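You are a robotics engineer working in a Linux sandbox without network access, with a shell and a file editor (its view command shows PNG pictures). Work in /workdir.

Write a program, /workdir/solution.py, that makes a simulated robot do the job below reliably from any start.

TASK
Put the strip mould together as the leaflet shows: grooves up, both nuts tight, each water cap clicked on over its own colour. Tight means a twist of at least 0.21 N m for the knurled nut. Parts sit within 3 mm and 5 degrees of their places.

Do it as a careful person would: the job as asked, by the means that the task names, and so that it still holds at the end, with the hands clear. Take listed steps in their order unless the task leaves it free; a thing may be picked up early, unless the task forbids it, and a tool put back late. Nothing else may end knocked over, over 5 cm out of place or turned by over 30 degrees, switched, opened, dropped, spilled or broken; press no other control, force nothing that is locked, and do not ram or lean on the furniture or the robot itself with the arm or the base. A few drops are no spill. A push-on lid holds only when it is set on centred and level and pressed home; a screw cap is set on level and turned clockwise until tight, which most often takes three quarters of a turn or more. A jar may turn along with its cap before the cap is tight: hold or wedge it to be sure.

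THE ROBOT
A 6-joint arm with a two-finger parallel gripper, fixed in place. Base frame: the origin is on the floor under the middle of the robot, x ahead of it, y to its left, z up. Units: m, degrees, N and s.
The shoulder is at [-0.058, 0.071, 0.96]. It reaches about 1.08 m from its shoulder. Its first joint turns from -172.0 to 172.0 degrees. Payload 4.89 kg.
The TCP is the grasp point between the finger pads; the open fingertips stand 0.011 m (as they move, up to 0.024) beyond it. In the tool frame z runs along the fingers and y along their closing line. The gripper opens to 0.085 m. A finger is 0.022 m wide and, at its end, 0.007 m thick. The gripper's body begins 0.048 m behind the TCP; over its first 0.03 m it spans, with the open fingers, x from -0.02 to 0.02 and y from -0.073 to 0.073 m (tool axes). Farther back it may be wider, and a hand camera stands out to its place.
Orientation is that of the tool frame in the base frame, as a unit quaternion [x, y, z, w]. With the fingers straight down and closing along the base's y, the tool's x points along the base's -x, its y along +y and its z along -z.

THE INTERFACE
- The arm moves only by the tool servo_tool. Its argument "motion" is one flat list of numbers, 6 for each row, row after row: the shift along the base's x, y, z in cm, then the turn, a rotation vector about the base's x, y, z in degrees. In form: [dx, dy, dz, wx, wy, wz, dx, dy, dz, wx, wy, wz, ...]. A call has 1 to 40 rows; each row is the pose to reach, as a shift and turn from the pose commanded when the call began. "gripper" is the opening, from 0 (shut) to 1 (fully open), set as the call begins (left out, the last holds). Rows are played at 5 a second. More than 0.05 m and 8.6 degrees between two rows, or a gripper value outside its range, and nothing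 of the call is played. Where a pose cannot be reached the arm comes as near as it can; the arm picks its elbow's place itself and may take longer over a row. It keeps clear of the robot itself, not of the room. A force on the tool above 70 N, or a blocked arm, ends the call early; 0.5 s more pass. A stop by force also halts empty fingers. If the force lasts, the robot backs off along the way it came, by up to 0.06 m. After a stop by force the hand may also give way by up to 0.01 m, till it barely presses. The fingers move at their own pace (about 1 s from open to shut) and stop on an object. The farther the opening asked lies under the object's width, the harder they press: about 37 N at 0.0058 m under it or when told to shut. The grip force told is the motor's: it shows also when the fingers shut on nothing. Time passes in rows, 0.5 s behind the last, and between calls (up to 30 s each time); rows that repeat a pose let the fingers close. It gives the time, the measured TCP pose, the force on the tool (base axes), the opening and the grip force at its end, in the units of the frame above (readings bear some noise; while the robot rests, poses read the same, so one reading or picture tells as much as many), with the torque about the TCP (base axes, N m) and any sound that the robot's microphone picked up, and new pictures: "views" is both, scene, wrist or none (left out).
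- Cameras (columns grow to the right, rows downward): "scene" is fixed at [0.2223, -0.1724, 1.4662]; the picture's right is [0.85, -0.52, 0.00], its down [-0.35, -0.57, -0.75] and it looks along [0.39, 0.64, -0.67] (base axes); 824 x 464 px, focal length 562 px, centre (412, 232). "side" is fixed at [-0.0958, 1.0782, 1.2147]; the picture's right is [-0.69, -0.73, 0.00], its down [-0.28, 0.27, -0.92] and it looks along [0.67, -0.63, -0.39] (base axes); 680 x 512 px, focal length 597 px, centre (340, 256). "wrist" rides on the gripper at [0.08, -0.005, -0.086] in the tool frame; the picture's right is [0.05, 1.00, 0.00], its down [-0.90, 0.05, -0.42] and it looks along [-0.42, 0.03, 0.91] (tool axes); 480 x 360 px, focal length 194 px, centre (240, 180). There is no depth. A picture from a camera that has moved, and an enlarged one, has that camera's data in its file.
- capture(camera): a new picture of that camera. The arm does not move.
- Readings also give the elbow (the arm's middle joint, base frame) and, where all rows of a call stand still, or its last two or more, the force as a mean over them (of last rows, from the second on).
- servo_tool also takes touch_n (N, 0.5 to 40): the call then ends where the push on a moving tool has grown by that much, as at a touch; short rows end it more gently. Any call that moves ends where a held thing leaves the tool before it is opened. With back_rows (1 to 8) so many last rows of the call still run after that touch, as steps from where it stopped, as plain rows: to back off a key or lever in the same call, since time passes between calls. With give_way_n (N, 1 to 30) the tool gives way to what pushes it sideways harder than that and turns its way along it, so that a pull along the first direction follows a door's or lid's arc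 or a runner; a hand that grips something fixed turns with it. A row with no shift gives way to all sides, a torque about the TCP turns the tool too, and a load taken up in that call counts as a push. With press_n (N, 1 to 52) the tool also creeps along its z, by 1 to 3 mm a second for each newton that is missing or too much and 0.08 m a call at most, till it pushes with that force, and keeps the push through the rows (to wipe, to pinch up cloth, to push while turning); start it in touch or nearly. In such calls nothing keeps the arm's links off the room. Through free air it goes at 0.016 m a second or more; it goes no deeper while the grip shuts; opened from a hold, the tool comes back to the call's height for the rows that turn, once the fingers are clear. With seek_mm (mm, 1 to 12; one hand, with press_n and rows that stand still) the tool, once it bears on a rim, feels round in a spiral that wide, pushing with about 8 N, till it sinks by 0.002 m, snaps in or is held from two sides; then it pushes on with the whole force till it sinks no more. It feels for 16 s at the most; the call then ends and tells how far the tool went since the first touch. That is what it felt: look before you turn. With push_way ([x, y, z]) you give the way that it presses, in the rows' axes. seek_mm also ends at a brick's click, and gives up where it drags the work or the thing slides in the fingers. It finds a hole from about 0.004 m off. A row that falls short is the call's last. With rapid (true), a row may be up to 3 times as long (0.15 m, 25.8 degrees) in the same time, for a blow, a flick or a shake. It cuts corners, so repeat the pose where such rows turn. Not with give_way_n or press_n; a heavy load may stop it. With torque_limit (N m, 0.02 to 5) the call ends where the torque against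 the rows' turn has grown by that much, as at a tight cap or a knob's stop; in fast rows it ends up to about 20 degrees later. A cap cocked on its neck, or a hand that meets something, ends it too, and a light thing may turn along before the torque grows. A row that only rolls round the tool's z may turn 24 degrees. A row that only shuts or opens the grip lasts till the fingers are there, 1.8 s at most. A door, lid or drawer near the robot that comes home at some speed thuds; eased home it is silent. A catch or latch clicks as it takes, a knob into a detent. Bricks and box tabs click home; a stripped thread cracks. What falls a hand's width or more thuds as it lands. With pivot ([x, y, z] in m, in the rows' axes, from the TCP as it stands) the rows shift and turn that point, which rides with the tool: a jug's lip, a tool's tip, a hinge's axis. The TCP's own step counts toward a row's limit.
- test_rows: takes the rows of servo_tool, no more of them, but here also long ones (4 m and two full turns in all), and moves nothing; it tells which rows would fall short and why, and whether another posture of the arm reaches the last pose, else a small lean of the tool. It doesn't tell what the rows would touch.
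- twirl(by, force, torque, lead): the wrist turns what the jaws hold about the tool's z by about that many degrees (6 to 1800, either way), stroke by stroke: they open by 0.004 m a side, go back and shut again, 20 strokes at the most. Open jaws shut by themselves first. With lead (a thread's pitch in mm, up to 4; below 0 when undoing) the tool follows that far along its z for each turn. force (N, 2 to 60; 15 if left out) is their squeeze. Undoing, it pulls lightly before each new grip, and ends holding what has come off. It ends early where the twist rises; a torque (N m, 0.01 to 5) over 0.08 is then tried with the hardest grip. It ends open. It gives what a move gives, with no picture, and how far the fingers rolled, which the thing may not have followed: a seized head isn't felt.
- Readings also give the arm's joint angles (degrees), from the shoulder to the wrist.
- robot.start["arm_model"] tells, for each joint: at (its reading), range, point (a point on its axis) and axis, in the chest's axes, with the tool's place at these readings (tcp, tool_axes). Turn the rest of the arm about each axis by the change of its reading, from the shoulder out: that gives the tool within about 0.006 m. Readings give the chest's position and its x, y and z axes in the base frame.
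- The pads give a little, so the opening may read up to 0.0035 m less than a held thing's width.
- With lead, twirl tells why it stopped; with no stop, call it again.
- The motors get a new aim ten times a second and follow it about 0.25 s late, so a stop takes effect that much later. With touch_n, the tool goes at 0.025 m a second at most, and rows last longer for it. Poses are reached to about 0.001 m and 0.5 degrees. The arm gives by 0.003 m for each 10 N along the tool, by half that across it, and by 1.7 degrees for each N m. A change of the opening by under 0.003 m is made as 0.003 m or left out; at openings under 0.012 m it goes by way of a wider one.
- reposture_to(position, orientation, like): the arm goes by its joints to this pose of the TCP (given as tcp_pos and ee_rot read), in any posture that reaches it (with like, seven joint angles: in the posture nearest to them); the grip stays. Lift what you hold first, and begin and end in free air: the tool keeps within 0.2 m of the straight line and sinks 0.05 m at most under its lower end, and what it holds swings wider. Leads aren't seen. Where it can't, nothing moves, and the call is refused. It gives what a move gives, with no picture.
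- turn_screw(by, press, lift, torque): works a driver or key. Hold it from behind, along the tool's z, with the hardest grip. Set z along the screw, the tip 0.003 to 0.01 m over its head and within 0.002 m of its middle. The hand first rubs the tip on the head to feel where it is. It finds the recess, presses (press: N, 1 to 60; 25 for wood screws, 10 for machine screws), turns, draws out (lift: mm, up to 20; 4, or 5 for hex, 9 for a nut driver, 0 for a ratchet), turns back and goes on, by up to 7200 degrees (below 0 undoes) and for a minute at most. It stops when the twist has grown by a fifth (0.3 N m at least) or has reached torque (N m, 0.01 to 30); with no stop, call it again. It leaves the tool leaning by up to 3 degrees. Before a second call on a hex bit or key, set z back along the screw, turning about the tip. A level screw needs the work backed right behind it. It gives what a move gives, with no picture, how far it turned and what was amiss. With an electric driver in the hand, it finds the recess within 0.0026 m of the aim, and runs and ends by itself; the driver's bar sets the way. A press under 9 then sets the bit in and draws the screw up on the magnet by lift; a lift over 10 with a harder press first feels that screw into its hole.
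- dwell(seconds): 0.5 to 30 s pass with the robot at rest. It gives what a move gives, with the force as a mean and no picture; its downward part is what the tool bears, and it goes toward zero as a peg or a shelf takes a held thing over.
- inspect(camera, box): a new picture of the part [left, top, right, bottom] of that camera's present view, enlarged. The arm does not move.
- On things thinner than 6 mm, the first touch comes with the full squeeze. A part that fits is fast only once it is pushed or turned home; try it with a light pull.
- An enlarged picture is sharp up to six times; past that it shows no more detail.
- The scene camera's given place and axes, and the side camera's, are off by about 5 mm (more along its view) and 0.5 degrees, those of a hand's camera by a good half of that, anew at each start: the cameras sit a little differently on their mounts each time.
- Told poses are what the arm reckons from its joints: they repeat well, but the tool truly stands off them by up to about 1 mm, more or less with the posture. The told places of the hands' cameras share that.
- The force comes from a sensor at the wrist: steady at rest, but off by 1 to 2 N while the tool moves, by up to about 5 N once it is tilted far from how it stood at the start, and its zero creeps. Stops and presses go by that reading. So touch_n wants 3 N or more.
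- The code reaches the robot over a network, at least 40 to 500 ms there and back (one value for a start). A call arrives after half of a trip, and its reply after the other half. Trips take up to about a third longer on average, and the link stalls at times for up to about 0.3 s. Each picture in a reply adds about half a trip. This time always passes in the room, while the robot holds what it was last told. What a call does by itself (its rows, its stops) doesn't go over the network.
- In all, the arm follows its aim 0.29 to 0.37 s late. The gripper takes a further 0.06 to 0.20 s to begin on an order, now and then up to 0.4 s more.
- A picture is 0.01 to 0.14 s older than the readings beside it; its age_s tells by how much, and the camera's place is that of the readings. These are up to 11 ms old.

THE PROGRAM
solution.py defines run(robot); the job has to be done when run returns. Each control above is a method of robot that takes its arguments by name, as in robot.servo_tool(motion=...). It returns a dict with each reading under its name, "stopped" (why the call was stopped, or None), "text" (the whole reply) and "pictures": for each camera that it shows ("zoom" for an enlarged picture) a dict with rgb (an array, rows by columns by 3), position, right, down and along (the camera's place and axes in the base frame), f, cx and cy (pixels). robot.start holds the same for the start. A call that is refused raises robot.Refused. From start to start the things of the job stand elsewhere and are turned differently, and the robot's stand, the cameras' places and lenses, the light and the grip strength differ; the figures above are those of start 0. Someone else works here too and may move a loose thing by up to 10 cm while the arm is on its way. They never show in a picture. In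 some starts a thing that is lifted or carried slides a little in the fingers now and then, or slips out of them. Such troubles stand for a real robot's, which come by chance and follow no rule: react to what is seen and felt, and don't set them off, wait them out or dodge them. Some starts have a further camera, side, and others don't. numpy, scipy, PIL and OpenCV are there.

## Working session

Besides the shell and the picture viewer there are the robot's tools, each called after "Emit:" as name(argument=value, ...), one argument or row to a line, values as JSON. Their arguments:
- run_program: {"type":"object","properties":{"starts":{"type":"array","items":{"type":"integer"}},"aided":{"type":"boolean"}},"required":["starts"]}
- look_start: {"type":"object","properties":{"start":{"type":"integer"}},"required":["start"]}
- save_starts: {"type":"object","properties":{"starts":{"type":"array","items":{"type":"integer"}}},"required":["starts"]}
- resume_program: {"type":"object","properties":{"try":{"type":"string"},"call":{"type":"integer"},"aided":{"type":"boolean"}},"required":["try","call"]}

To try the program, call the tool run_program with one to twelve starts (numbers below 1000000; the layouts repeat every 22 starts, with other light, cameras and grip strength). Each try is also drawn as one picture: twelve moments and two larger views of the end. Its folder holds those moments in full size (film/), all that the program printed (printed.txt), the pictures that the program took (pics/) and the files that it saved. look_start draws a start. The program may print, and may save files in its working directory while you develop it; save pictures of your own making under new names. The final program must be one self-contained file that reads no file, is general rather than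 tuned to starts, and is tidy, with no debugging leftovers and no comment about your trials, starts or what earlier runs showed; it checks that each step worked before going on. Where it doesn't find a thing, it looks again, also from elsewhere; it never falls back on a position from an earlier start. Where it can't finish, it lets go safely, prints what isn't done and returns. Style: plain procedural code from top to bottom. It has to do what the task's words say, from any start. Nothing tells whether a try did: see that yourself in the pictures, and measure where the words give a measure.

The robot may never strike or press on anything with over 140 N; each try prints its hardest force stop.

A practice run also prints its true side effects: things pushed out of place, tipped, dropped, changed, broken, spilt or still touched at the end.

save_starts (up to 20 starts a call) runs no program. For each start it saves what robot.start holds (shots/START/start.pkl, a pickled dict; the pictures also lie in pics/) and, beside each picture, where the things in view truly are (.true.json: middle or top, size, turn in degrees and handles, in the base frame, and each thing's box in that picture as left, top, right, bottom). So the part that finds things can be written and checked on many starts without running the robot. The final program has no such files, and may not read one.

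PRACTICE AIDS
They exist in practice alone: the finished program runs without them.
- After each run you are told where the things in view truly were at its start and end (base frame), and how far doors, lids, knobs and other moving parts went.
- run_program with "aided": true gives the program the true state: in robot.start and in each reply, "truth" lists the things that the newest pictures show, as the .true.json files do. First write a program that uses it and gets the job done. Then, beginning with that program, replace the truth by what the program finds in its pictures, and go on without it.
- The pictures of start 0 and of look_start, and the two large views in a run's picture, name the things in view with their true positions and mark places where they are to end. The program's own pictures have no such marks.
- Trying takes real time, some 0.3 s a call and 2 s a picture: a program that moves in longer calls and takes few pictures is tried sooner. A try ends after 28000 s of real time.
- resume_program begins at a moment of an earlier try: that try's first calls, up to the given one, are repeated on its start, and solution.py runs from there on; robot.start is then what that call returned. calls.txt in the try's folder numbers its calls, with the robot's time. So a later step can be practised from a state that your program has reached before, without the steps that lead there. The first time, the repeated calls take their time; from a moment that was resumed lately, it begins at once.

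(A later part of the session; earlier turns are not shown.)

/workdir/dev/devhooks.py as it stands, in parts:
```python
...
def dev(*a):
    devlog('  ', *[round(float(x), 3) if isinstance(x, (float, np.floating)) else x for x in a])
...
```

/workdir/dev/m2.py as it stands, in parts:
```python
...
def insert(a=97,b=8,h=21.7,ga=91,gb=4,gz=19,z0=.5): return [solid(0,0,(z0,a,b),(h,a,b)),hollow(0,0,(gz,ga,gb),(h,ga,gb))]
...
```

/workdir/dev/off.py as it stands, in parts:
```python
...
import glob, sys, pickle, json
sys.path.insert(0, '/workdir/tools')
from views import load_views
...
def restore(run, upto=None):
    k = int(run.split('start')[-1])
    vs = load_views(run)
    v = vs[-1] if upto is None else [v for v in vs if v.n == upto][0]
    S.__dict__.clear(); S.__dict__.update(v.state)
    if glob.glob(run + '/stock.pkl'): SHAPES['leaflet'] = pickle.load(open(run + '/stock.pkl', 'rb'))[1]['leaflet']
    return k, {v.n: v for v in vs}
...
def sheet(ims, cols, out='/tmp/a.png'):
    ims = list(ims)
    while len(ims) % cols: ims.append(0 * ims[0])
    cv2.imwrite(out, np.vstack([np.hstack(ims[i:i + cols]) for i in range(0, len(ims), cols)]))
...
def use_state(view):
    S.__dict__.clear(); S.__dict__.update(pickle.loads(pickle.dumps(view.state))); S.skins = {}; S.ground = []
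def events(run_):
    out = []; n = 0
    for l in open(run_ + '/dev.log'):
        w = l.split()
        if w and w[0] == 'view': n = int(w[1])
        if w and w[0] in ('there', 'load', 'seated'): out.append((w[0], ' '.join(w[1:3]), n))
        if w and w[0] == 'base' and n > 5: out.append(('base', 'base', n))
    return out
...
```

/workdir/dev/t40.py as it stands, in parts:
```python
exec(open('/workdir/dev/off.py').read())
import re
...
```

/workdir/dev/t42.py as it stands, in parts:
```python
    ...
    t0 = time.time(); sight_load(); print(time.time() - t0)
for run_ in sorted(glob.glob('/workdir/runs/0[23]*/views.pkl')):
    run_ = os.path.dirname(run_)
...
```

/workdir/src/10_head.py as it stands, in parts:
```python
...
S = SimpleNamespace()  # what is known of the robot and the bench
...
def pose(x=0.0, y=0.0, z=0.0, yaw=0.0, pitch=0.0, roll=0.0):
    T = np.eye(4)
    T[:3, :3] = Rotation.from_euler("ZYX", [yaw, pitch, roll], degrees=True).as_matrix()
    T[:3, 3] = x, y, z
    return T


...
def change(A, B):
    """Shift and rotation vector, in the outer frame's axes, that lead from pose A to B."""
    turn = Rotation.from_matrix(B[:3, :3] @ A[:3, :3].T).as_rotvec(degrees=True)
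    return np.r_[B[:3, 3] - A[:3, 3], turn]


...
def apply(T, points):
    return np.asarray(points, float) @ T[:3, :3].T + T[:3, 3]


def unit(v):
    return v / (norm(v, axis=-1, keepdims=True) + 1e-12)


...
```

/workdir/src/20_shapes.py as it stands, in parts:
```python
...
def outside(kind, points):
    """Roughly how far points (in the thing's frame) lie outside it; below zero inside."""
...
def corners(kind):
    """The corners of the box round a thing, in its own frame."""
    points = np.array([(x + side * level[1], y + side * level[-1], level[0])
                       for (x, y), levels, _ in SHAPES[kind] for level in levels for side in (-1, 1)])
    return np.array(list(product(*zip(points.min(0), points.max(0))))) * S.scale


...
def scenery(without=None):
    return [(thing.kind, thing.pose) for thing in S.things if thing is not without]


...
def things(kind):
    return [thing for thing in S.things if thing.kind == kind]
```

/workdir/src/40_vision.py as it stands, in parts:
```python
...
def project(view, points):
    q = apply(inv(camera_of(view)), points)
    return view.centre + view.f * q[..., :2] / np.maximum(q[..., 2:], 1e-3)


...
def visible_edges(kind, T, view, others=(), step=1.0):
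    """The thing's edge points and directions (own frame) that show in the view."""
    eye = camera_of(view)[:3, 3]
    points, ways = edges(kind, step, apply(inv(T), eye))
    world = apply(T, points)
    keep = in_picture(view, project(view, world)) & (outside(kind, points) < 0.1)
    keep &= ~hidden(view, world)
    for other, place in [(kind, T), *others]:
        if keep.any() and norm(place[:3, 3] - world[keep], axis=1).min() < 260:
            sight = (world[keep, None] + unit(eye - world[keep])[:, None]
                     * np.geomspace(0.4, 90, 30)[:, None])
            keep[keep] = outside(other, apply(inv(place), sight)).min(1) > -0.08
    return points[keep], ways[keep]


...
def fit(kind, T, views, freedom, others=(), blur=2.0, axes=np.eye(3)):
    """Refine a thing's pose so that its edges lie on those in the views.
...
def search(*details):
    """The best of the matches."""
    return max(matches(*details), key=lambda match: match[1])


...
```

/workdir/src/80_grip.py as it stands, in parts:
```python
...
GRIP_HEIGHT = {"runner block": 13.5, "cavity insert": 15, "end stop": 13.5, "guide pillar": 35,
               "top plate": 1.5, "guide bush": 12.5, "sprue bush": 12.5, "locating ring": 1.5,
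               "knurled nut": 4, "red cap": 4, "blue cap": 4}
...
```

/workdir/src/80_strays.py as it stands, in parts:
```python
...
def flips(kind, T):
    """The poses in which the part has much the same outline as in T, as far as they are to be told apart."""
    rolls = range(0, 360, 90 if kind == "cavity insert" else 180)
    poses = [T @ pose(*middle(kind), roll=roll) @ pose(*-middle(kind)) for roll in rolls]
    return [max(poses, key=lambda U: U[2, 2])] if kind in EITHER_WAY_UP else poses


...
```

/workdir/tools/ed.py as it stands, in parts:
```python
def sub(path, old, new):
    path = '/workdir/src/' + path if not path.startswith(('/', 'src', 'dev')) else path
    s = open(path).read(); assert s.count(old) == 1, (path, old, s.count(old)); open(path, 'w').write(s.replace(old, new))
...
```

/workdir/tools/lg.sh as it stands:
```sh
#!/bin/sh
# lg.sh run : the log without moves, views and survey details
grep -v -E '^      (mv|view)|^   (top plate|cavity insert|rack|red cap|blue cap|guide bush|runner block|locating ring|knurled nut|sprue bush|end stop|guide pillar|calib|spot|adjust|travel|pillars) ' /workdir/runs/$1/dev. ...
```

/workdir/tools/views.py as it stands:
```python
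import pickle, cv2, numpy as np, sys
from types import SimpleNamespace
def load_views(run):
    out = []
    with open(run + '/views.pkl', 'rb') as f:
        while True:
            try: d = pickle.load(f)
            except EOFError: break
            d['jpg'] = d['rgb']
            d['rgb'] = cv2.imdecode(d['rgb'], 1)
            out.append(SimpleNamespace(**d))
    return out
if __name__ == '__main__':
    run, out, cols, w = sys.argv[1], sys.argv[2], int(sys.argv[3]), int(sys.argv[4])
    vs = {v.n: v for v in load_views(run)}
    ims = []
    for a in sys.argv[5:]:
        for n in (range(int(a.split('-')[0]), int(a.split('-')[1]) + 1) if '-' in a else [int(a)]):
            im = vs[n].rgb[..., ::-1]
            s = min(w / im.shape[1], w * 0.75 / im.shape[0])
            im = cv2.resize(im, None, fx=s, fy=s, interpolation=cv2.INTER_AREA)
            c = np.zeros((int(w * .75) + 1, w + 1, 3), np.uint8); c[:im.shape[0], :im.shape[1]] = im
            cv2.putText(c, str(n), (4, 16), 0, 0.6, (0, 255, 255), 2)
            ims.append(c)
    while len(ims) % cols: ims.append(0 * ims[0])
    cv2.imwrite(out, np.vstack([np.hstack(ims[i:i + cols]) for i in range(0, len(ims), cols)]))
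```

View /tmp/a.png

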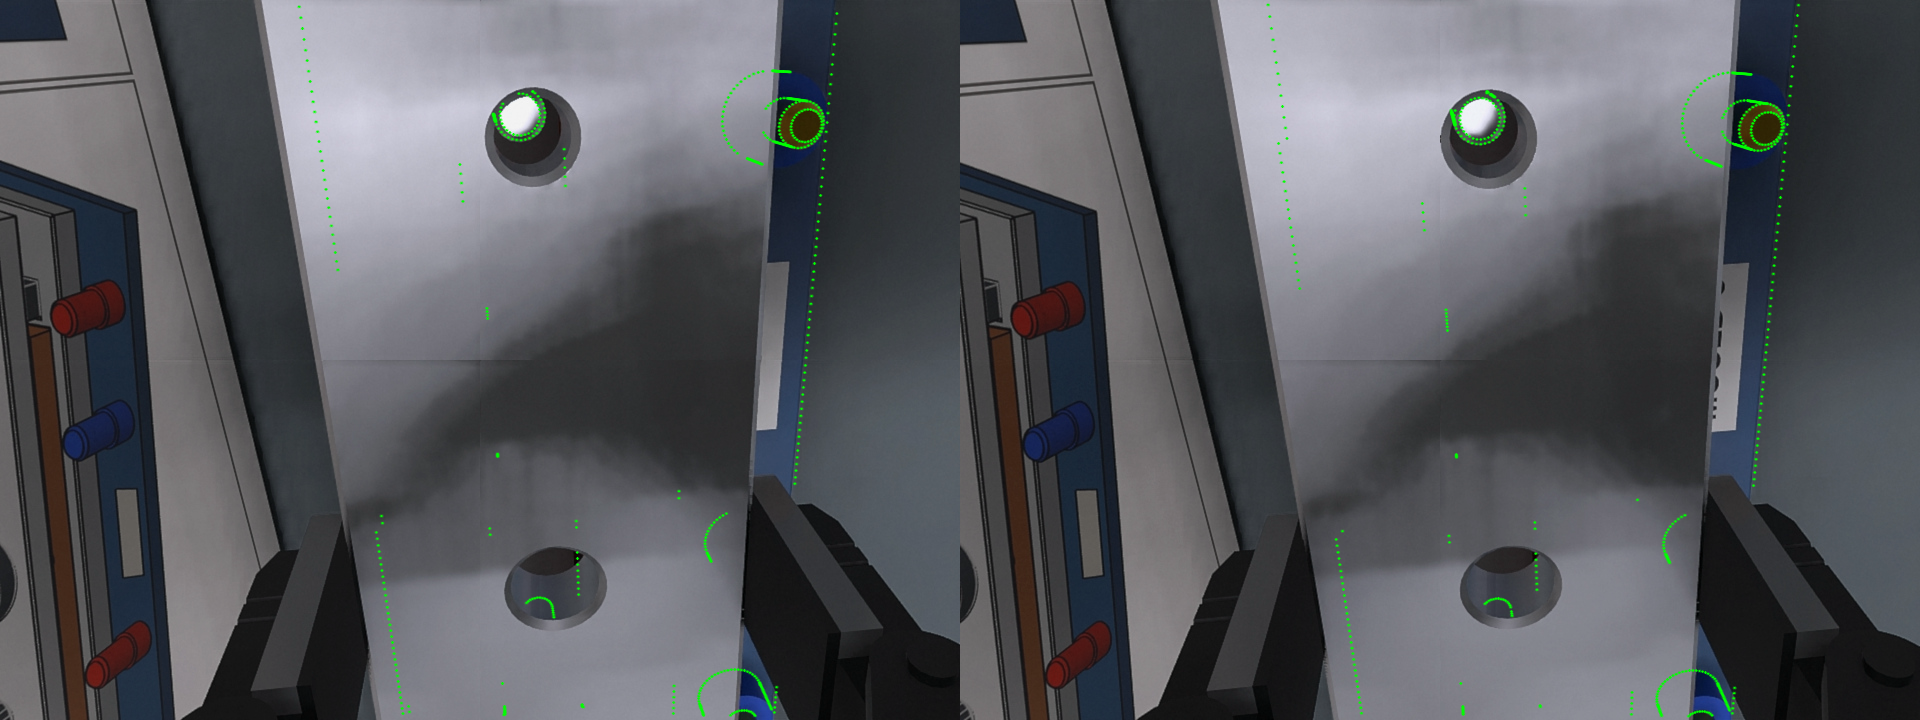

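```bash
cd /workdir && mkdir -p src_bak_038 && cp src/* src_bak_038/ && cat tools/ed.py && python3 - <<'EOF'
import sys
sys.path.insert(0,'/workdir/tools'); from ed import *
sub('40_vision.py', '''            sight = (world[keep, None] + unit(eye - world[keep])[:, None]
                     * np.geomspace(0.4, 90, 30)[:, None])
            keep[keep] = outside(other, apply(inv(place), sight)).min(1) > -0.08
''', '''            starts = apply(inv(place), world[keep])
            to_eye = apply(inv(place), eye) - starts
            in_box = ((corners(other)[[0, -1], None] - starts) / (unit(to_eye) + 1e-9)).min(0).max(1).clip(0)
            along = np.minimum(in_box + np.geomspace(0.4, 90, 30)[:, None], norm(to_eye, axis=1))
            keep[keep] = outside(other, starts + unit(to_eye) * along[..., None]).min(0) > -0.08
''')
EOF
cat > dev/t43.py <<'EOF'
exec(open('/workdir/dev/off.py').read())
import time
for run_ in sys.argv[1:]:
    run_ = '/workdir/runs/' + run_
    k, vs = restore(run_)
    old = [float(l.split()[1]) for l in open(run_ + '/dev.log') if l.startswith('   base ') and '[' in l]
    ev = [e for e in events(run_) if e[0] == 'base']
    old = old[-len(ev):]
    out = []; t0 = time.time()
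    for (_, _, n), o in zip(ev, old):
        v = vs[n]; use_state(v)
        if not S.held: continue
        S.held.pose = S.hand @ S.grip
        others = scenery(S.things[0])
        T = search("base", [S.base], [v], 3, 0.75, others)[0]
        T, score = fit("base", T, [v], [2, 2, 0.02, 0, 0, 0.3], others, 1)
        out.append((S.held.kind, o, score, change(np.eye(4), inv(S.base) @ T)))
    print(run_[-12:], 'min others old %.2f new %.2f' % (min(o[1] for o in out if o[0] != 'top plate'), min(o[2] for o in out if o[0] != 'top plate')), '%.0fs' % (time.time() - t0))
    for o in out:
        if o[0] == 'top plate': print('    plate %.2f -> %.2f' % o[1:3], o[3].round(2))
EOF
python3 dev/t43.py 038_start128 038_start136 038_start125 038_start126 038_start127 038_start131 038_start132
```

```text
def sub(path, old, new):
    path = '/workdir/src/' + path if not path.startswith(('/', 'src', 'dev')) else path
    s = open(path).read(); assert s.count(old) == 1, (path, old, s.count(old)); open(path, 'w').write(s.replace(old, new))
def redef(path, name, new):
    """replace a top-level function"""
    import re
    path = '/workdir/src/' + path
    s = open(path).read()
    m = re.search(r'^def %s\(.*?(?=^\S|\Z)' % name, s, re.S | re.M)
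    first = s.index('\n', m.start())
    m2 = re.search(r'^\S|\Z', s[first:], re.M)
    end = first + m2.start()
    open(path, 'w').write(s[:m.start()] + new.strip('\n') + ('\n\n\n' if new.strip() else '') + s[end:])
038_start128 min others old 0.46 new 0.46 2s
    plate 0.21 -> 0.37 [-0.02  0.61 -0.01  0.    0.    0.1 ]
    plate 0.23 -> 0.40 [ 0.06 -0.02 -0.01  0.    0.    0.03]
    plate 0.12 -> 0.45 [ 0.36  0.47 -0.01  0.    0.    0.09]
    plate 0.28 -> 0.47 [-0.16 -0.09 -0.02  0.    0.   -0.08]
038_start136 min others old 0.45 new 0.46 5s
    plate 0.27 -> 0.43 [ 0.08  0.39  0.    0.    0.   -0.02]
    plate 0.29 -> 0.47 [ 1.11  0.28  0.01  0.    0.   -0.6 ]
038_start125 min others old 0.46 new 0.46 4s
    plate 0.38 -> 0.49 [-0.25  0.23  0.    0.    0.    0.  ]
038_start126 min others old 0.39 new 0.39 4s
    plate 0.34 -> 0.43 [-0.07  0.09 -0.01  0.    0.   -0.17]
038_start127 min others old 0.47 new 0.47 4s
    plate 0.38 -> 0.45 [-0.34  0.15 -0.    0.    0.    0.01]
038_start131 min others old 0.47 new 0.47 4s
    plate 0.41 -> 0.53 [0.06 0.01 0.   0.   0.   0.02]
038_start132 min others old 0.45 new 0.46 4s
    plate 0.36 -> 0.54 [-0.22  0.26 -0.02  0.    0.    0.01]
```

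```bash
cd /workdir && tools/lg.sh 038_start129 200 | grep -v "^ still" | sed -n 1,140p; cat runs/038_start129/printed.txt
```

```text
 base 1.056 [721.31 485.48 735.04] -96.396
 follow base 0.484 [ 0.33 0.09 0. 0. 0. -0.02]
 pillar -45 0.2
 pillar 0 0.421
 pillar 45 0.376
 STOCK lacking {} []
===== runner block [0. 0.]
 plan 0 10.827
 there runner block 0.519 [ 0.22 -0.14 0. 0. 0. -0.59]
 there runner block 0.705 [ 0.14 -0.05 0. 0. 0. 0.29]
 grip 0.161 [0.55 0.07 0.46 0. 0. 0. ]
 load runner block 0.718 [ 0.27 -0.1 -0.01 -0. 0.04 0. ] 0.714 [ 0.55 -0.09 -0.28 -0. 0.23 0. ]
 base 0.442 [ 0.58 0.16 -0.02 0. 0. 0.01]
 LOWERED runner block (0, 0) [-0.12 0.01 10.44 -0. -0.04 -0.23] 10.441
 load runner block 0.734 [ 0.15 -0.12 -0.01 -0. 0.01 0. ] 0.747 [ 0.43 -0.09 -0.33 -0. 0.16 0. ]
 base 0.42 [-0.13 -0.09 0. 0. 0. -0.01]
 LOWERED runner block (0, 0) [-0.04 0.1 0.15 0.08 0.04 -0.22] 0.151
 seated runner block 0.542 [-0.5 -0.06 0. 0. 0. 0. ]
===== cavity insert [ 0. 20.]
 plan 6 8.287
 there cavity insert 0.535 [ 0.07 -0.2 0. 0. 0. 0.06]
 there cavity insert 0.537 [-0.15 -0.06 0. -0. 0. 0.04]
 grip -0.031 [ 0.1 0.18 -0.1 -0.11 -0.11 -0.03]
TROUBLE the cavity insert has slipped out of the fingers
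 follow base 0.617 [-0.26 0.48 0. 0. 0. 0.02]
 lump cavity insert 0.874 0.653 [-182.2 -64.7 8.1] [ 0. -1. 0.01] False
 lump cavity insert 0.532 0.12 [-185.3 -52.7 41.3] [-0.43 0.05 -0.9 ] False
 lump cavity insert 0.509 0.301 [-180.3 -66.5 38.5] [-0.31 0.95 -0.08] False
 lump cavity insert 0.159 0.017 [81.4 -8.5 23.4] [-0.11 0.37 -0.92] True
 lump cavity insert 0.2 0.41 [-200.9 -77.3 8.4] [ 0. -1. 0.] False
 STRAY cavity insert 0.874 0.545 [-182.1 -64.7 7.9] [-0. 1. 0.01] False
 pillar -45 0.191
 pillar 0 0.399
 pillar 45 0.452
 STOCK lacking {} [('cavity insert', (0.0))]
===== cavity insert [ 0. 20.]
 bring cavity insert awkward_grips False 40.103 None 4 -155.384 [-171. -60.] [-194. -103.] [-0. 1. 0.] [1. 0. 0.]
 there cavity insert 0.49 [-0.3 0.21 0. -0. 0. -0.25]
 there cavity insert 0.53 [-0.37 0.55 0. 0. -0. -0.02]
 grip 0.718 [ 0.07 -0.14 0.31 -0.23 0.01 0.27]
 load cavity insert 0.542 [ 0.25 0.45 -0. -0. 0.08 -0.33] 0.644 [ 0.29 0.31 -4.88 -0.63 -0.32 -0.73]
 bring cavity insert awkward_grips False 40.0 None 4 -97.123 [-194. -103.] [-185. -95.] [1. 0. 0.] [0. 0. 1.]
 there cavity insert 0.262 [-0.04 2.8 0. 0. -0. 0.57]
TROUBLE the cavity insert is not where it was
 follow base 0.645 [-0.16 0.04 0. 0. 0. -0.01]
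 lump cavity insert 0.777 0.521 [-186.2 -92.5 101.4] [ 1. -0. 0.] False
 lump cavity insert 0.524 0.522 [-186.2 -92.5 101.4] [ 1. -0. -0.] False
 lump cavity insert 0.402 0.083 [-193.6 -63.6 114.8] [-0.68 0.73 -0.01] True
 lump cavity insert 0.292 0.253 [-212.1 -10.4 8.4] [-0. 1. 0.] False
 lump cavity insert 0.2 0.522 [-186.2 -92.5 101.4] [1. 0. 0.] False
 STRAY cavity insert 0.777 0.479 [-185.9 -92.6 101.4] [ 1. -0. 0.] True
 pillar -45 0.199
 pillar 0 0.44
 pillar 45 0.511
 STOCK lacking {} [('cavity insert', (0.0))]
===== cavity insert [ 0. 20.]
 bring cavity insert awkward_grips True 0.0 None 4 -83.577 [-177. -85.] [-179. -85.] [ 1. -0. 0.] [1. 0. 0.]
TROUBLE there is no clear way
 follow base 0.636 [ 0.25 -0.13 0. 0. 0. 0.02]
 lump cavity insert 0.769 0.585 [-186. -92.7 101.4] [-1. 0. -0.] False
 lump cavity insert 0.502 0.336 [-185.9 -88.8 101.4] [-1. -0. -0.] False
 lump cavity insert 0.393 0.02 [-192.4 -60.3 115.4] [-0.65 -0. -0.76] True
 lump cavity insert 0.393 0.186 [-206.7 -20.1 74.5] [ 0.5 0.01 -0.87] False
 lump cavity insert 0.2 0.585 [-186. -92.7 101.4] [ 1. 0. -0.] False
 STRAY cavity insert 0.769 0.516 [-186.3 -92.6 101.4] [-1. 0. 0.] True
 pillar -45 0.228
 pillar 0 0.442
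 pillar 45 0.475
 STOCK lacking {} [('cavity insert', (0.0))]
===== cavity insert [ 0. 20.]
 bring cavity insert awkward_grips True 0.0 None 4 97.101 [-177. -85.] [-179. -85.] [-1. 0. 0.] [-1. -0. 0.]
TROUBLE there is no clear way
 follow base 0.645 [-0.15 0.05 0. 0. 0. -0.01]
 lump cavity insert 0.774 0.603 [-186.1 -92.5 101.4] [-1. -0. 0.] False
 lump cavity insert 0.744 0.603 [-186.1 -92.5 101.4] [-1. 0. -0.] False
 lump cavity insert 0.4 0.18 [-210.8 -16.4 47.7] [ 0.15 -0.99 -0.03] True
 lump cavity insert 0.325 0.249 [-214.2 -6.5 8.4] [ 0. 1. -0.] False
 lump cavity insert 0.2 0.603 [-186.1 -92.5 101.4] [-1. -0. 0.] False
 STRAY cavity insert 0.774 0.519 [-186.2 -92.5 101.4] [-1. -0. -0.] True
 pillar -45 0.193
 pillar 0 0.468
 pillar 45 0.522
 STOCK lacking {} [('cavity insert', (-0.0))]
===== cavity insert [ 0. 20.]
 bring cavity insert awkward_grips True 0.0 None 4 6.666 [-177. -85.] [-179. -85.] [-1. -0. -0.] [-1. 0. 0.]
 there cavity insert 0.499 [ 0.35 -0.03 0. 0. 0. -0.1 ]
TROUBLE the fingers met something
Setback: the cavity insert has slipped out of the fingers
Setback: the cavity insert is not where it was
Setback: there is no clear way
Setback: there is no clear way
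Setback: the fingers met something
Not done: cavity insert, cavity insert, end stop, end stop, guide pillar, guide pillar, top plate, guide bush, guide bush, sprue bush, locating ring, knurled nut, knurled nut, blue cap, red cap, blue cap, red cap
```

```bash
cd /workdir && grep -n -E "view|STRAY|bring|there|TROUBLE|load|mv" runs/038_start129/dev.log | sed -n '/STRAY cavity insert 0.874/,/STRAY cavity insert 0.777/p' | cut -c1-200; grep -B8 "STRAY" runs/038_start129/dev.log | grep -E "view|STRAY" | cut -c1-100; cat dev/cases.py
```

```text
226:   STRAY cavity insert 0.874 0.545 [-182.1  -64.7    7.9] [-0.    1.    0.01] False
232:   bring cavity insert awkward_grips False 40.103 None 4 -155.384 [-171.  -60.] [-194. -103.] [-0.  1.  0.] [1. 0. 0.]
233:      mv t=248 n=1 {'gripper': 0.382} p [-185.3  -92.1  108.1] err [-0.08  0.4   0.07 -0.05 -0.09  0.19] F [-1.4  0.4 -0.5] T [-0.04 -0.19  0.  ] w 32.5 g 0
235:      mv t=257 n=40 {'gripper': 0.382} p [-153.4 -136.4   79.6] err [-0.58  0.21 -0.08 -0.02  0.04 -0.02] F [-1.3  0.9  0.6] T [-0.1  -0.19 -0.07] w 32.5 g 0
236:      mv t=258 n=2 {'gripper': 0.382} p [-153.4 -136.5   64.8] err [-0.57  0.11  0.25 -0.02  0.04 -0.02] F [-2.1  0.8  1.1] T [-0.15 -0.31 -0.12] w 32.5 g 0
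237:      view 35 (1440, 480) f 1126 real 643
238:   there cavity insert 0.49 [-0.3   0.21  0.   -0.    0.   -0.25]
239:      mv t=262 n=11 {'touch_n': 6} p [-165.6 -106.3   26.3] err [-0.03  0.35 -0.   -0.02  0.04  0.23] F [-2.2  1.2  0.5] T [-0.1  -0.29 -0.14] w 32.5 g 0
240:      mv t=263 n=1 {'gripper': 0.0} p [-165.6 -106.3   26.5] err [-0.03  0.35  0.2  -0.01 -0.    0.34] F [-2.3  1.   0.7] T [-0.26 -0.42 -0.18] w 23.2 g 39
241:      view 36 (1440, 480) f 938 real 648
242:   there cavity insert 0.53 [-0.37  0.55  0.    0.   -0.   -0.02]
244:      mv t=265 n=2 {} p [-165.4 -106.2   32. ] err [ 0.16  0.45 -2.32 -0.59 -0.22  0.17] F [-2.3  1.4 -5.1] T [-0.49 -0.45 -0.14] w 23.2 g 39
246:      mv t=273 n=33 {} p [-173.  -109.4  173.7] err [-0.28 -0.07 -0.37  0.08 -0.08 -0.04] F [-2.7  1.6 -5.4] T [-0.25 -0.4  -0.06] w 23.2 g 39
247:      view 37 (1440, 480) f 751 real 659
248:   load cavity insert 0.542 [ 0.25  0.45 -0.   -0.    0.08 -0.33] 0.644 [ 0.29  0.31 -4.88 -0.63 -0.32 -0.73]
249:      mv t=275 n=1 {} p [-175.6 -106.4  168.4] err [-0.35 -0.24  0.2   0.16 -0.14 -0.17] F [-3.   1.2 -5.1] T [-0.24 -0.44 -0.12] w 23.2 g 39
250:      mv t=278 n=9 {'touch_n': 5} p [-174.5 -106.5  147.2] err [ 0.77 -0.31  4.5   0.3  -0.07 -0.15] F [-2.7  2.  -1.9] T [-0.25 -0.38 -0.08] w 23.2 g 39 stopped in row 9: the force on the tool ch
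251:      mv t=279 n=1 {'gripper': 0.391} p [-174.5 -106.5  147.2] err [ 0.77 -0.31  0.    0.3  -0.07 -0.15] F [-2.6  1.6  0.1] T [-0.2  -0.35 -0.06] w 33.6 g 0
252:      mv t=281 n=5 {} p [-153.5 -132.3  176. ] err [-0.61  0.   -0.3  -0.05 -0.05 -0.23] F [-2.8  1.5  0.8] T [-0.16 -0.34 -0.08] w 33.6 g 0
253:   bring cavity insert awkward_grips False 40.0 None 4 -97.123 [-194. -103.] [-185.  -95.] [1. 0. 0.] [0. 0. 1.]
255:      mv t=287 n=24 {'gripper': 0.314} p [-149.2  -63.4  152.3] err [ 0.1  -0.02  0.06  0.03 -0.08 -0.03] F [-0.8  0.7 -1.3] T [-0.17  0.    0.15] w 26.8 g 0
256:      view 38 (1440, 480) f 938 real 671
257:   there cavity insert 0.262 [-0.04  2.8   0.    0.   -0.    0.57]
258:TROUBLE the cavity insert is not where it was
259:      mv t=290 n=5 {} p [-149.2  -63.4  152.4] err [ 0.1  -0.02  0.16  0.03 -0.08 -0.03] F [-1.   0.7 -1.1] T [-0.17 -0.05  0.17] w 26.8 g 0
260:      mv t=291 n=4 {} p [-134.2  -50.3  175. ] err [ 0.7   0.25 -0.23  0.07  0.03 -0.07] F [-1.4  0.2 -2.1] T [-0.2  -0.02  0.16] w 26.8 g 0
262:      mv t=294 n=9 {} p [-128.7  -86.   199.7] err [-0.01 -0.25 -0.25  0.03 -0.07 -0.03] F [-0.6  0.5 -1.5] T [-0.16  0.02  0.14] w 26.8 g 0
263:      mv t=296 n=4 {'gripper': 1.0} p [-128.8  -86.   279.8] err [-0.11 -0.25 -0.15  0.15 -0.05 -0.17] F [-0.4  0.3 -1.8] T [-0.14  0.06  0.08] w 85.1 g 0
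264:      mv t=300 n=19 {} p [330.1  30.2 280. ] err [-0.    0.26  0.05 -0.13  0.34  0.03] F [-1.1 -0.7  0.7] T [ 0.13 -0.16  0.  ] w 85.1 g 0
265:      view 39 (1080, 1440) f 563 real 687
266:      mv t=304 n=7 {} p [ 330.4 -170.4  279.6] err [ 0.25 -0.33 -0.35 -0.01  0.23  0.03] F [-0.2  0.4  0.2] T [-0.03 -0.04  0.  ] w 85.1 g 0
267:      view 40 (1080, 1440) f 563 real 695
268:      mv t=308 n=7 {} p [ 109.5 -170.9  279.9] err [-0.65 -0.8  -0.05  0.22  0.24  0.15] F [-0.8 -0.1  0.1] T [ 0.02 -0.12  0.  ] w 85.1 g 0
269:      view 41 (1080, 1440) f 563 real 701
270:      mv t=312 n=7 {} p [-110.2 -170.2  280. ] err [-0.27 -0.13  0.05  0.01 -0.23  0.26] F [-0.7  0.4  0.6] T [-0.05 -0.12  0.01] w 85.1 g 0
271:      view 42 (1080, 1440) f 563 real 708
272:      mv t=316 n=4 {} p [-203.6 -230.7  279.8] err [ 0.06 -0.16 -0.15  0.11  0.12 -0.2 ] F [-1.1  0.6  1. ] T [-0.07 -0.16  0.  ] w 85.1 g 0
273:      view 43 (1080, 1440) f 563 real 714
274:      mv t=319 n=5 {} p [-133.7 -107.5  279.6] err [-0.1   0.67 -0.35 -0.01  0.11 -0.2 ] F [-0.6 -0.3 -0.2] T [ 0.07 -0.09  0.  ] w 85.1 g 0
275:      view 44 (1080, 1440) f 563 real 719
276:      mv t=323 n=5 {} p [  0.5 -30.1 280.3] err [ 0.33 -0.05  0.35 -0.01  0.11  0.26] F [-1.2 -0.5  1. ] T [ 0.1  -0.18  0.  ] w 85.1 g 0
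277:      view 45 (1080, 1440) f 563 real 726
302:      mv t=361 n=28 {'gripper': 1.0} p [-150.3  -87.1  201.1] err [-0.14  0.19 -0.28  0.14 -0.22 -0.21] F [-0.4  0.8  0.4] T [-0.07 -0.06  0.  ] w 85.1 g 0
303:      view 46 (1080, 480) f 1126 real 851
305:      mv t=366 n=15 {'gripper': 1.0} p [-163.1 -111.2  201.5] err [-0.44 -0.08  0.12 -0.14 -0.21  0.18] F [-0.8  0.4  0. ] T [-0.05 -0.12 -0.02] w 85.1 g 0
306:      view 47 (1080, 480) f 1126 real 856
308:      mv t=370 n=16 {'gripper': 1.0} p [-176.9 -172.2  231.2] err [ 0.1  -0.23 -0.18 -0.04  0.34 -0.  ] F [-1.5  0.2  0.2] T [-0.03 -0.23  0.01] w 85.1 g 0
309:      view 48 (1080, 480) f 1126 real 860
310:   STRAY cavity insert 0.777 0.479 [-185.9  -92.6  101.4] [ 1. -0.  0.] True
      view 32 (720, 960) f 751 real 568
      view 33 (720, 960) f 751 real 572
      view 34 (360, 1440) f 1126 real 576
   STRAY cavity insert 0.874 0.545 [-182.1  -64.7    7.9] [-0.    1.    0.01] False
      view 46 (1080, 480) f 1126 real 851
      view 47 (1080, 480) f 1126 real 856
      view 48 (1080, 480) f 1126 real 860
   STRAY cavity insert 0.777 0.479 [-185.9  -92.6  101.4] [ 1. -0.  0.] True
      view 56 (1080, 480) f 1126 real 1062
      view 57 (1080, 480) f 1126 real 1067
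      view 58 (1080, 480) f 1126 real 1071
   STRAY cavity insert 0.769 0.516 [-186.3  -92.6  101.4] [-1.  0.  0.] True
      view 66 (1080, 480) f 1126 real 1262
      view 67 (1080, 480) f 1126 real 1266
      view 68 (1080, 480) f 1126 real 1270
   STRAY cavity insert 0.774 0.519 [-186.2  -92.5  101.4] [-1. -0. -0.] True
def case(run, i):
    """set S as at the i-th survey of the run; returns its views"""
    run = '/workdir/runs/' + run
    vs = {}
    with open(run + '/views.pkl', 'rb') as f:
        while True:
            try: d = pickle.load(f)
            except EOFError: break
            vs[d['n']] = d
    ns = [n for n in sorted(vs) if abs(vs[n]['centre'] - (719.5, 539.5)).max() < 1 and vs[n]['width'] > 80 and vs[n]['hand'] is not None and len(vs[n]['rgb']) > 250000]
    def get(n):
        d = dict(vs[n]); d['rgb'] = cv2.imdecode(d['rgb'], 1); return SimpleNamespace(**d)
    if len(ns) < 7 * i + 7: return None
    d, sh = pickle.load(open(run + '/stock.pkl', 'rb'))
    S.__dict__.clear(); S.__dict__.update(d); SHAPES['leaflet'] = sh['leaflet']
    first = scenery()
    views = [get(n) for n in ns[7 * i:7 * i + 7]]
    S.__dict__.update(views[0].state); S.skins = {}
    S.first_views, S.first_scenery = [get(n) for n in ns[:7]], first
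    return views
def assume_fitted(n, lost):
    """rebuilt runs: the first n steps are done"""
    S.things = [t for t in S.things if t.kind not in [k for k, _ in S.steps[:n]] + [lost]]
    for kind, place in S.steps[:n]: add_thing(kind, S.base @ place); S.things[-1].fitted = True
```

```bash
cd /workdir && cat > /tmp/v1.py <<'EOF'
exec(open('/workdir/dev/off.py').read())
k, vs = restore('/workdir/runs/038_start129')
ims=[]
for n in (32,33,34,35,36,37,38,46,47,48):
    v = vs[n]; use_state(v)
    th = [t for t in things('cavity insert') if t.pose[2,2] < 0.9][0]
    T = S.hand @ S.grip if S.held else th.pose
    im = v.rgb[..., ::-1].copy()
    if n in (35,36,37,38):
      p, w = visible_edges('cavity insert', T, v, [], 3)
      for u in project(v, apply(T, p)):
        cv2.circle(im, tuple((u * 16).round().astype(int)), 16, (0, 255, 0), -1, cv2.LINE_AA, 4)
    if im.shape[1] > im.shape[0]: im = cv2.rotate(im, cv2.ROTATE_90_CLOCKWISE)
    s = 900 / im.shape[0]
    ims.append(cv2.resize(im, None, fx=s, fy=s, interpolation=cv2.INTER_AREA))
a, b = np.hstack(ims[:5]), np.hstack(ims[5:])
w = max(a.shape[1], b.shape[1])
cv2.imwrite('/tmp/a.png', np.vstack([np.pad(x, ((0,0),(0,w-x.shape[1]),(0,0))) for x in (a,b)]))
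EOF
python3 /tmp/v1.py
```

```text
(no output)
```

View /tmp/a.png

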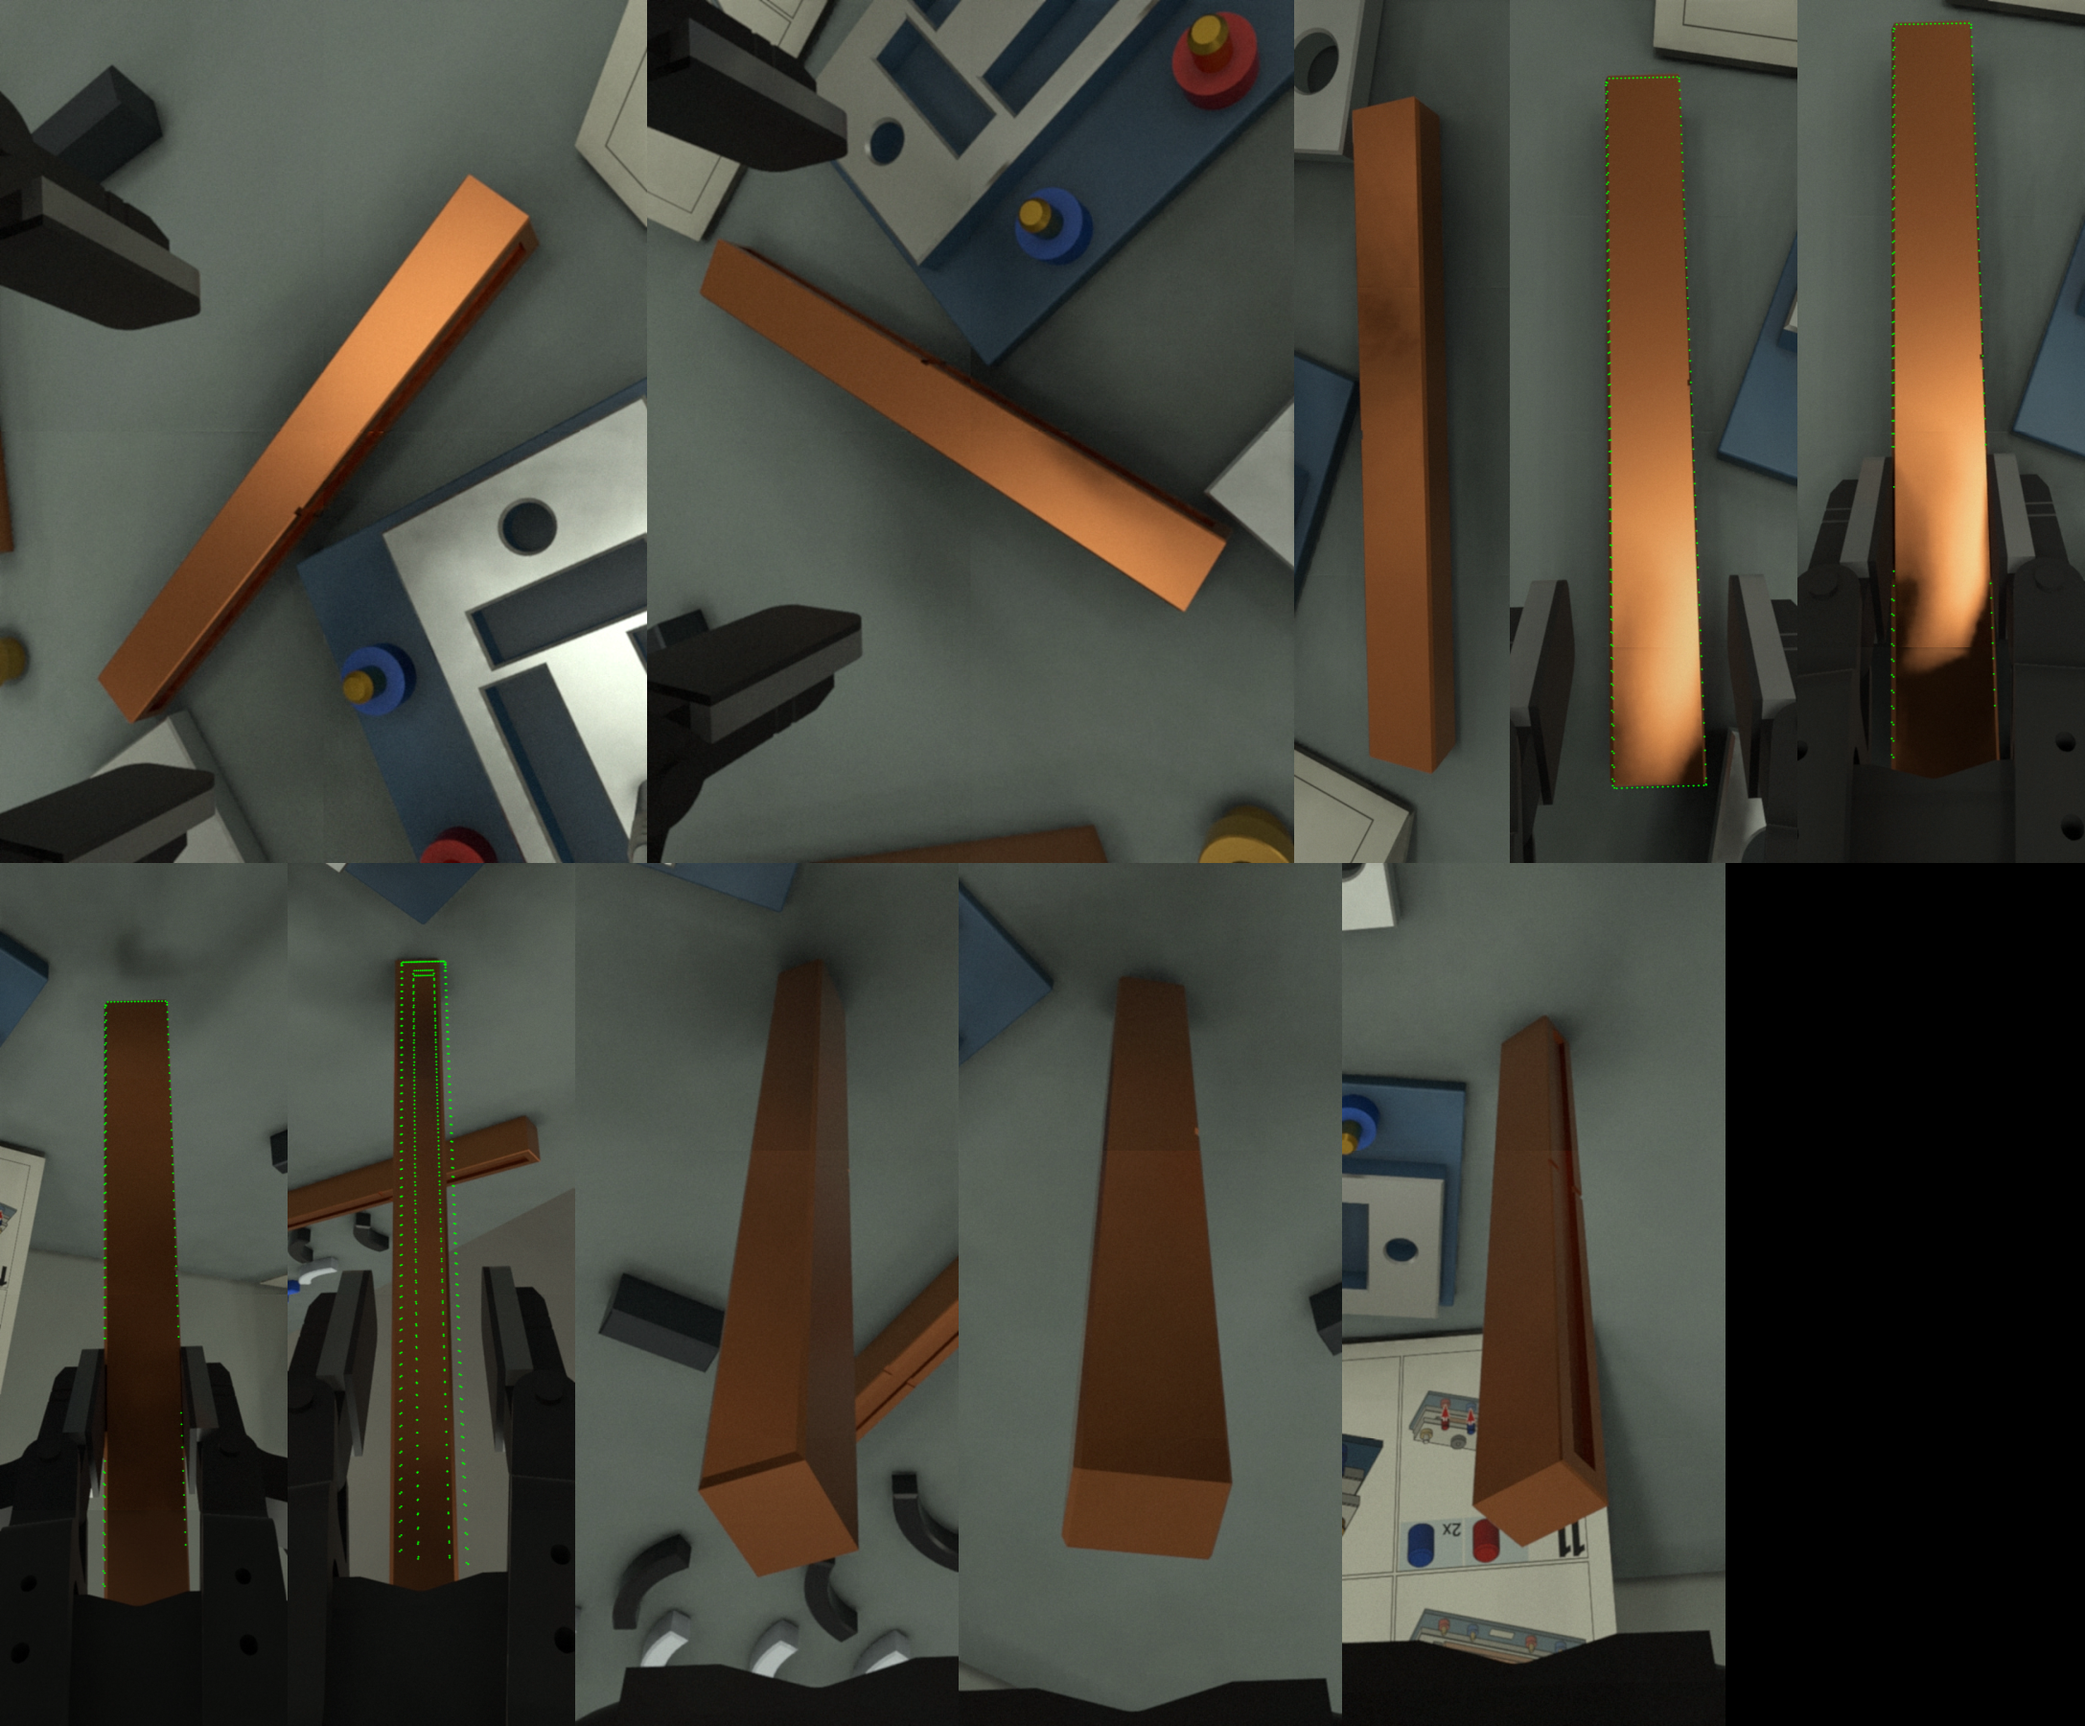

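```bash
cd /workdir && cat > /tmp/v2.py <<'EOF'
exec(open('/workdir/dev/off.py').read())
k, vs = restore('/workdir/runs/038_start129')
kind='cavity insert'
ims=[]
for ns, nstate in (((32,33,34),35), ((46,47,48),49)):
    use_state(vs[nstate])
    th = [t for t in things(kind) if t.pose[2,2] < 0.9][0]
    views=[vs[n] for n in ns]
    for T in flips(kind, th.pose)[::2]:
        T, s = fit(kind, T, views, [3,3,3,10,10,10], scenery(th), 2, T[:3,:3])
        cnt=[len(visible_edges(kind, T, v, scenery(th))[0]) for v in views]
        print(ns, T[:3,2].round(2), round(s,3), cnt, round((s-0.2)*sum(cnt)), [round(fit(kind, T, [v], [.01]*6, scenery(th), 0.25)[1],2) for v in views])
        for v in views:
            im = v.rgb[..., ::-1].copy()
            c = project(v, apply(T, [60*np.sign(T[2,0]+1e-3),0,11]))
            M = np.array([[4,0,200-4*c[0]],[0,4,200-4*c[1]]])
            im = cv2.warpAffine(cv2.convertScaleAbs(im, alpha=1.6), M, (400,400), flags=cv2.INTER_CUBIC)
            p, w = visible_edges(kind, T, v, [], 3)
            for u in project(v, apply(T, p))*4+M[:,2]:
                cv2.circle(im, tuple((u * 16).round().astype(int)), 12, (0, 255, 0), -1, cv2.LINE_AA, 4)
            ims.append(im)
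sheet(ims,3)
EOF
python3 /tmp/v2.py
```

```text
(32, 33, 34) [-0.26  0.96  0.02] 0.382 [986, 1087, 1678] 683 [np.float64(0.55), np.float64(0.47), np.float64(0.3)]
(32, 33, 34) [ 0.26 -0.96 -0.03] 0.46 [1672, 1565, 987] 1099 [np.float64(0.43), np.float64(0.45), np.float64(0.62)]
(46, 47, 48) [-0.57  0.82 -0.  ] 0.446 [892, 1133, 1764] 933 [np.float64(0.46), np.float64(0.46), np.float64(0.51)]
(46, 47, 48) [ 0.56 -0.83  0.  ] 0.402 [1969, 1565, 1132] 943 [np.float64(0.36), np.float64(0.36), np.float64(0.57)]
```

View /tmp/a.png

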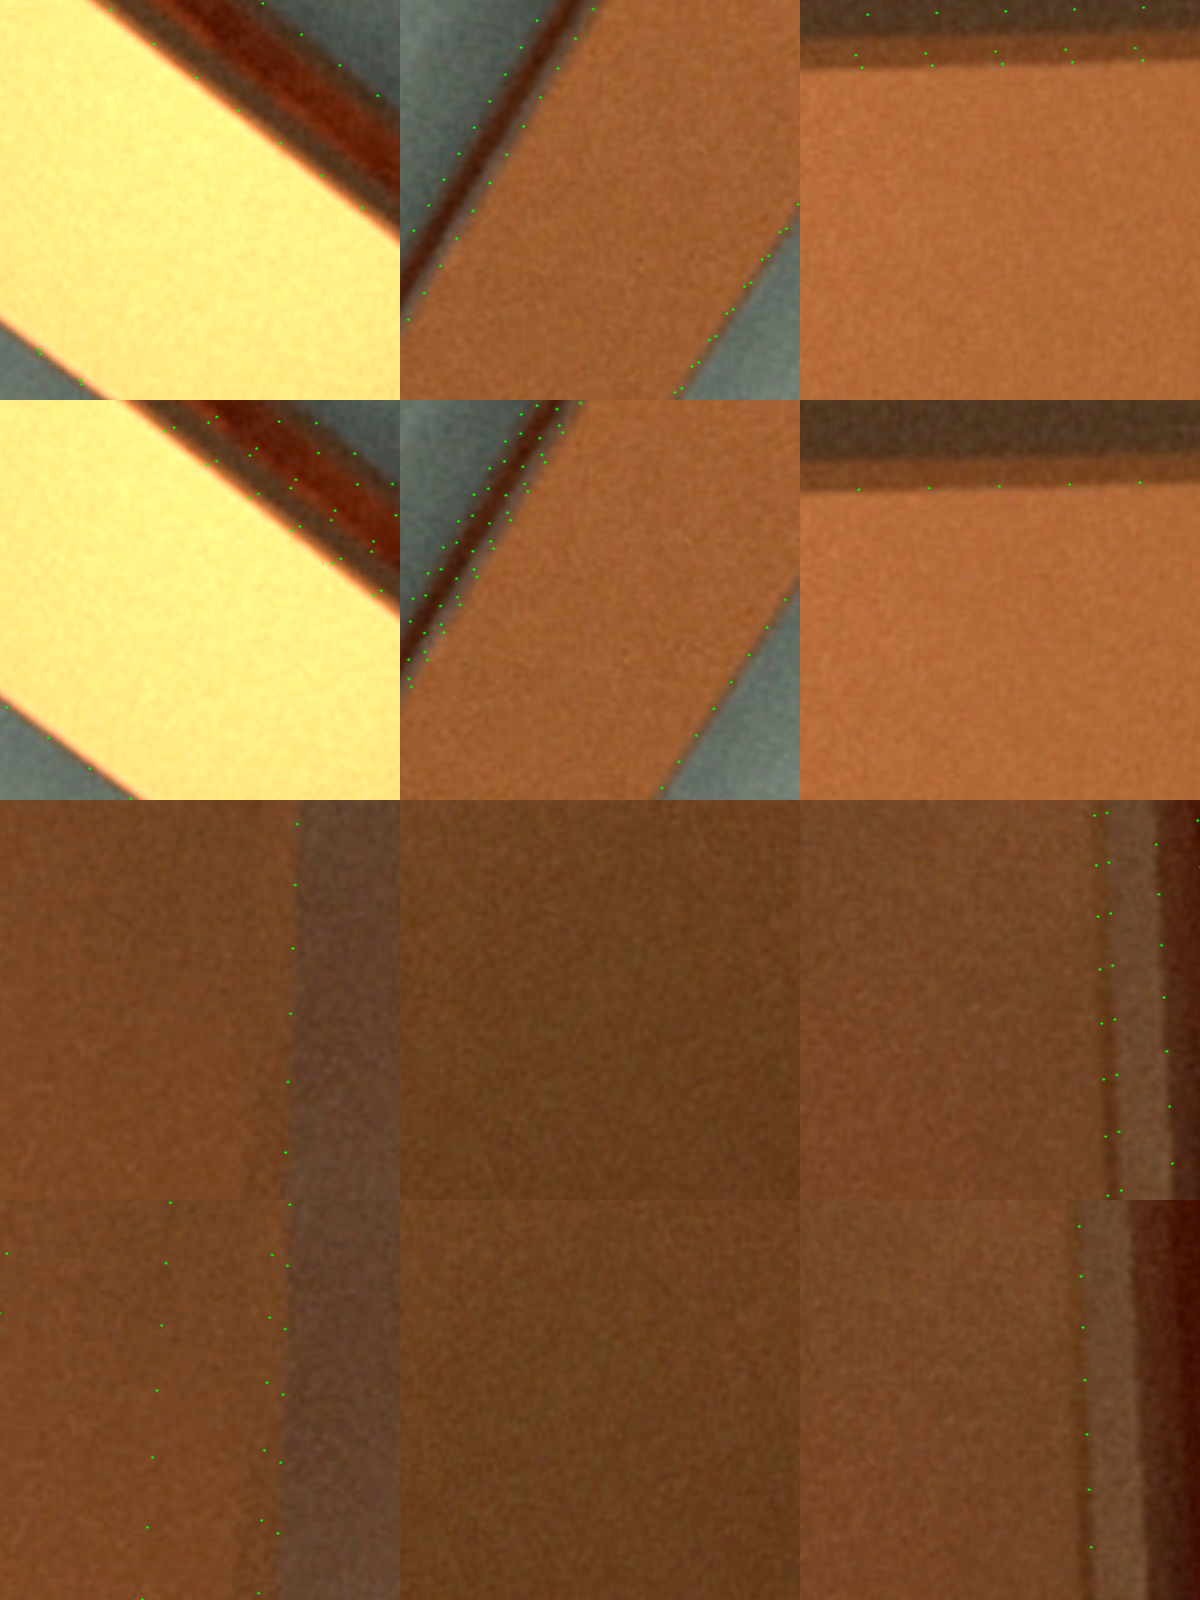

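```bash
cd /workdir && grep -l "STRAY cavity" runs/*/dev.log | while read f; do d=$(dirname $f); [ -f $d/views.pkl ] && echo $d $(grep -c "STRAY cavity" $f); done; df -h /workdir | tail -1; cat dev/t28.py
```

```text
runs/031_start87 1
runs/032_start82 1
runs/034_start100 1
runs/034_start90 1
runs/034_start93 1
runs/034_start94 1
runs/034_start95 2
runs/035_start104 2
runs/035_start105 2
runs/035_start106 4
runs/035_start107 1
runs/035_start108 1
runs/035_start110 2
runs/035_start111 2
runs/037_start116 1
runs/038_start129 4
runs/038_start132 1
runs/038_start133 1
/dev/vda        252G   18G   64G  22% /
"""replay the finder on every survey of some dev runs (no close-ups)"""
exec(open('dev/off.py').read()); exec(open('dev/cases.py').read())
def close_ups(thing): return nearest_views(views, thing.pose[:3, 3], 4)[2:]
_dev = dev
def dev(*a):
    if a[0] in ('lump', 'STRAY'): _dev(*a)
for run in sys.argv[1:]:
    run, _, only = run.partition(':')
    for i in (map(int, only.split(',')) if only else range(1, 9)):
        views = case(run, i)
        if views is None: break
        print(run, i, S.handled and S.handled.kind, flush=True)
        take_stock(views)
```

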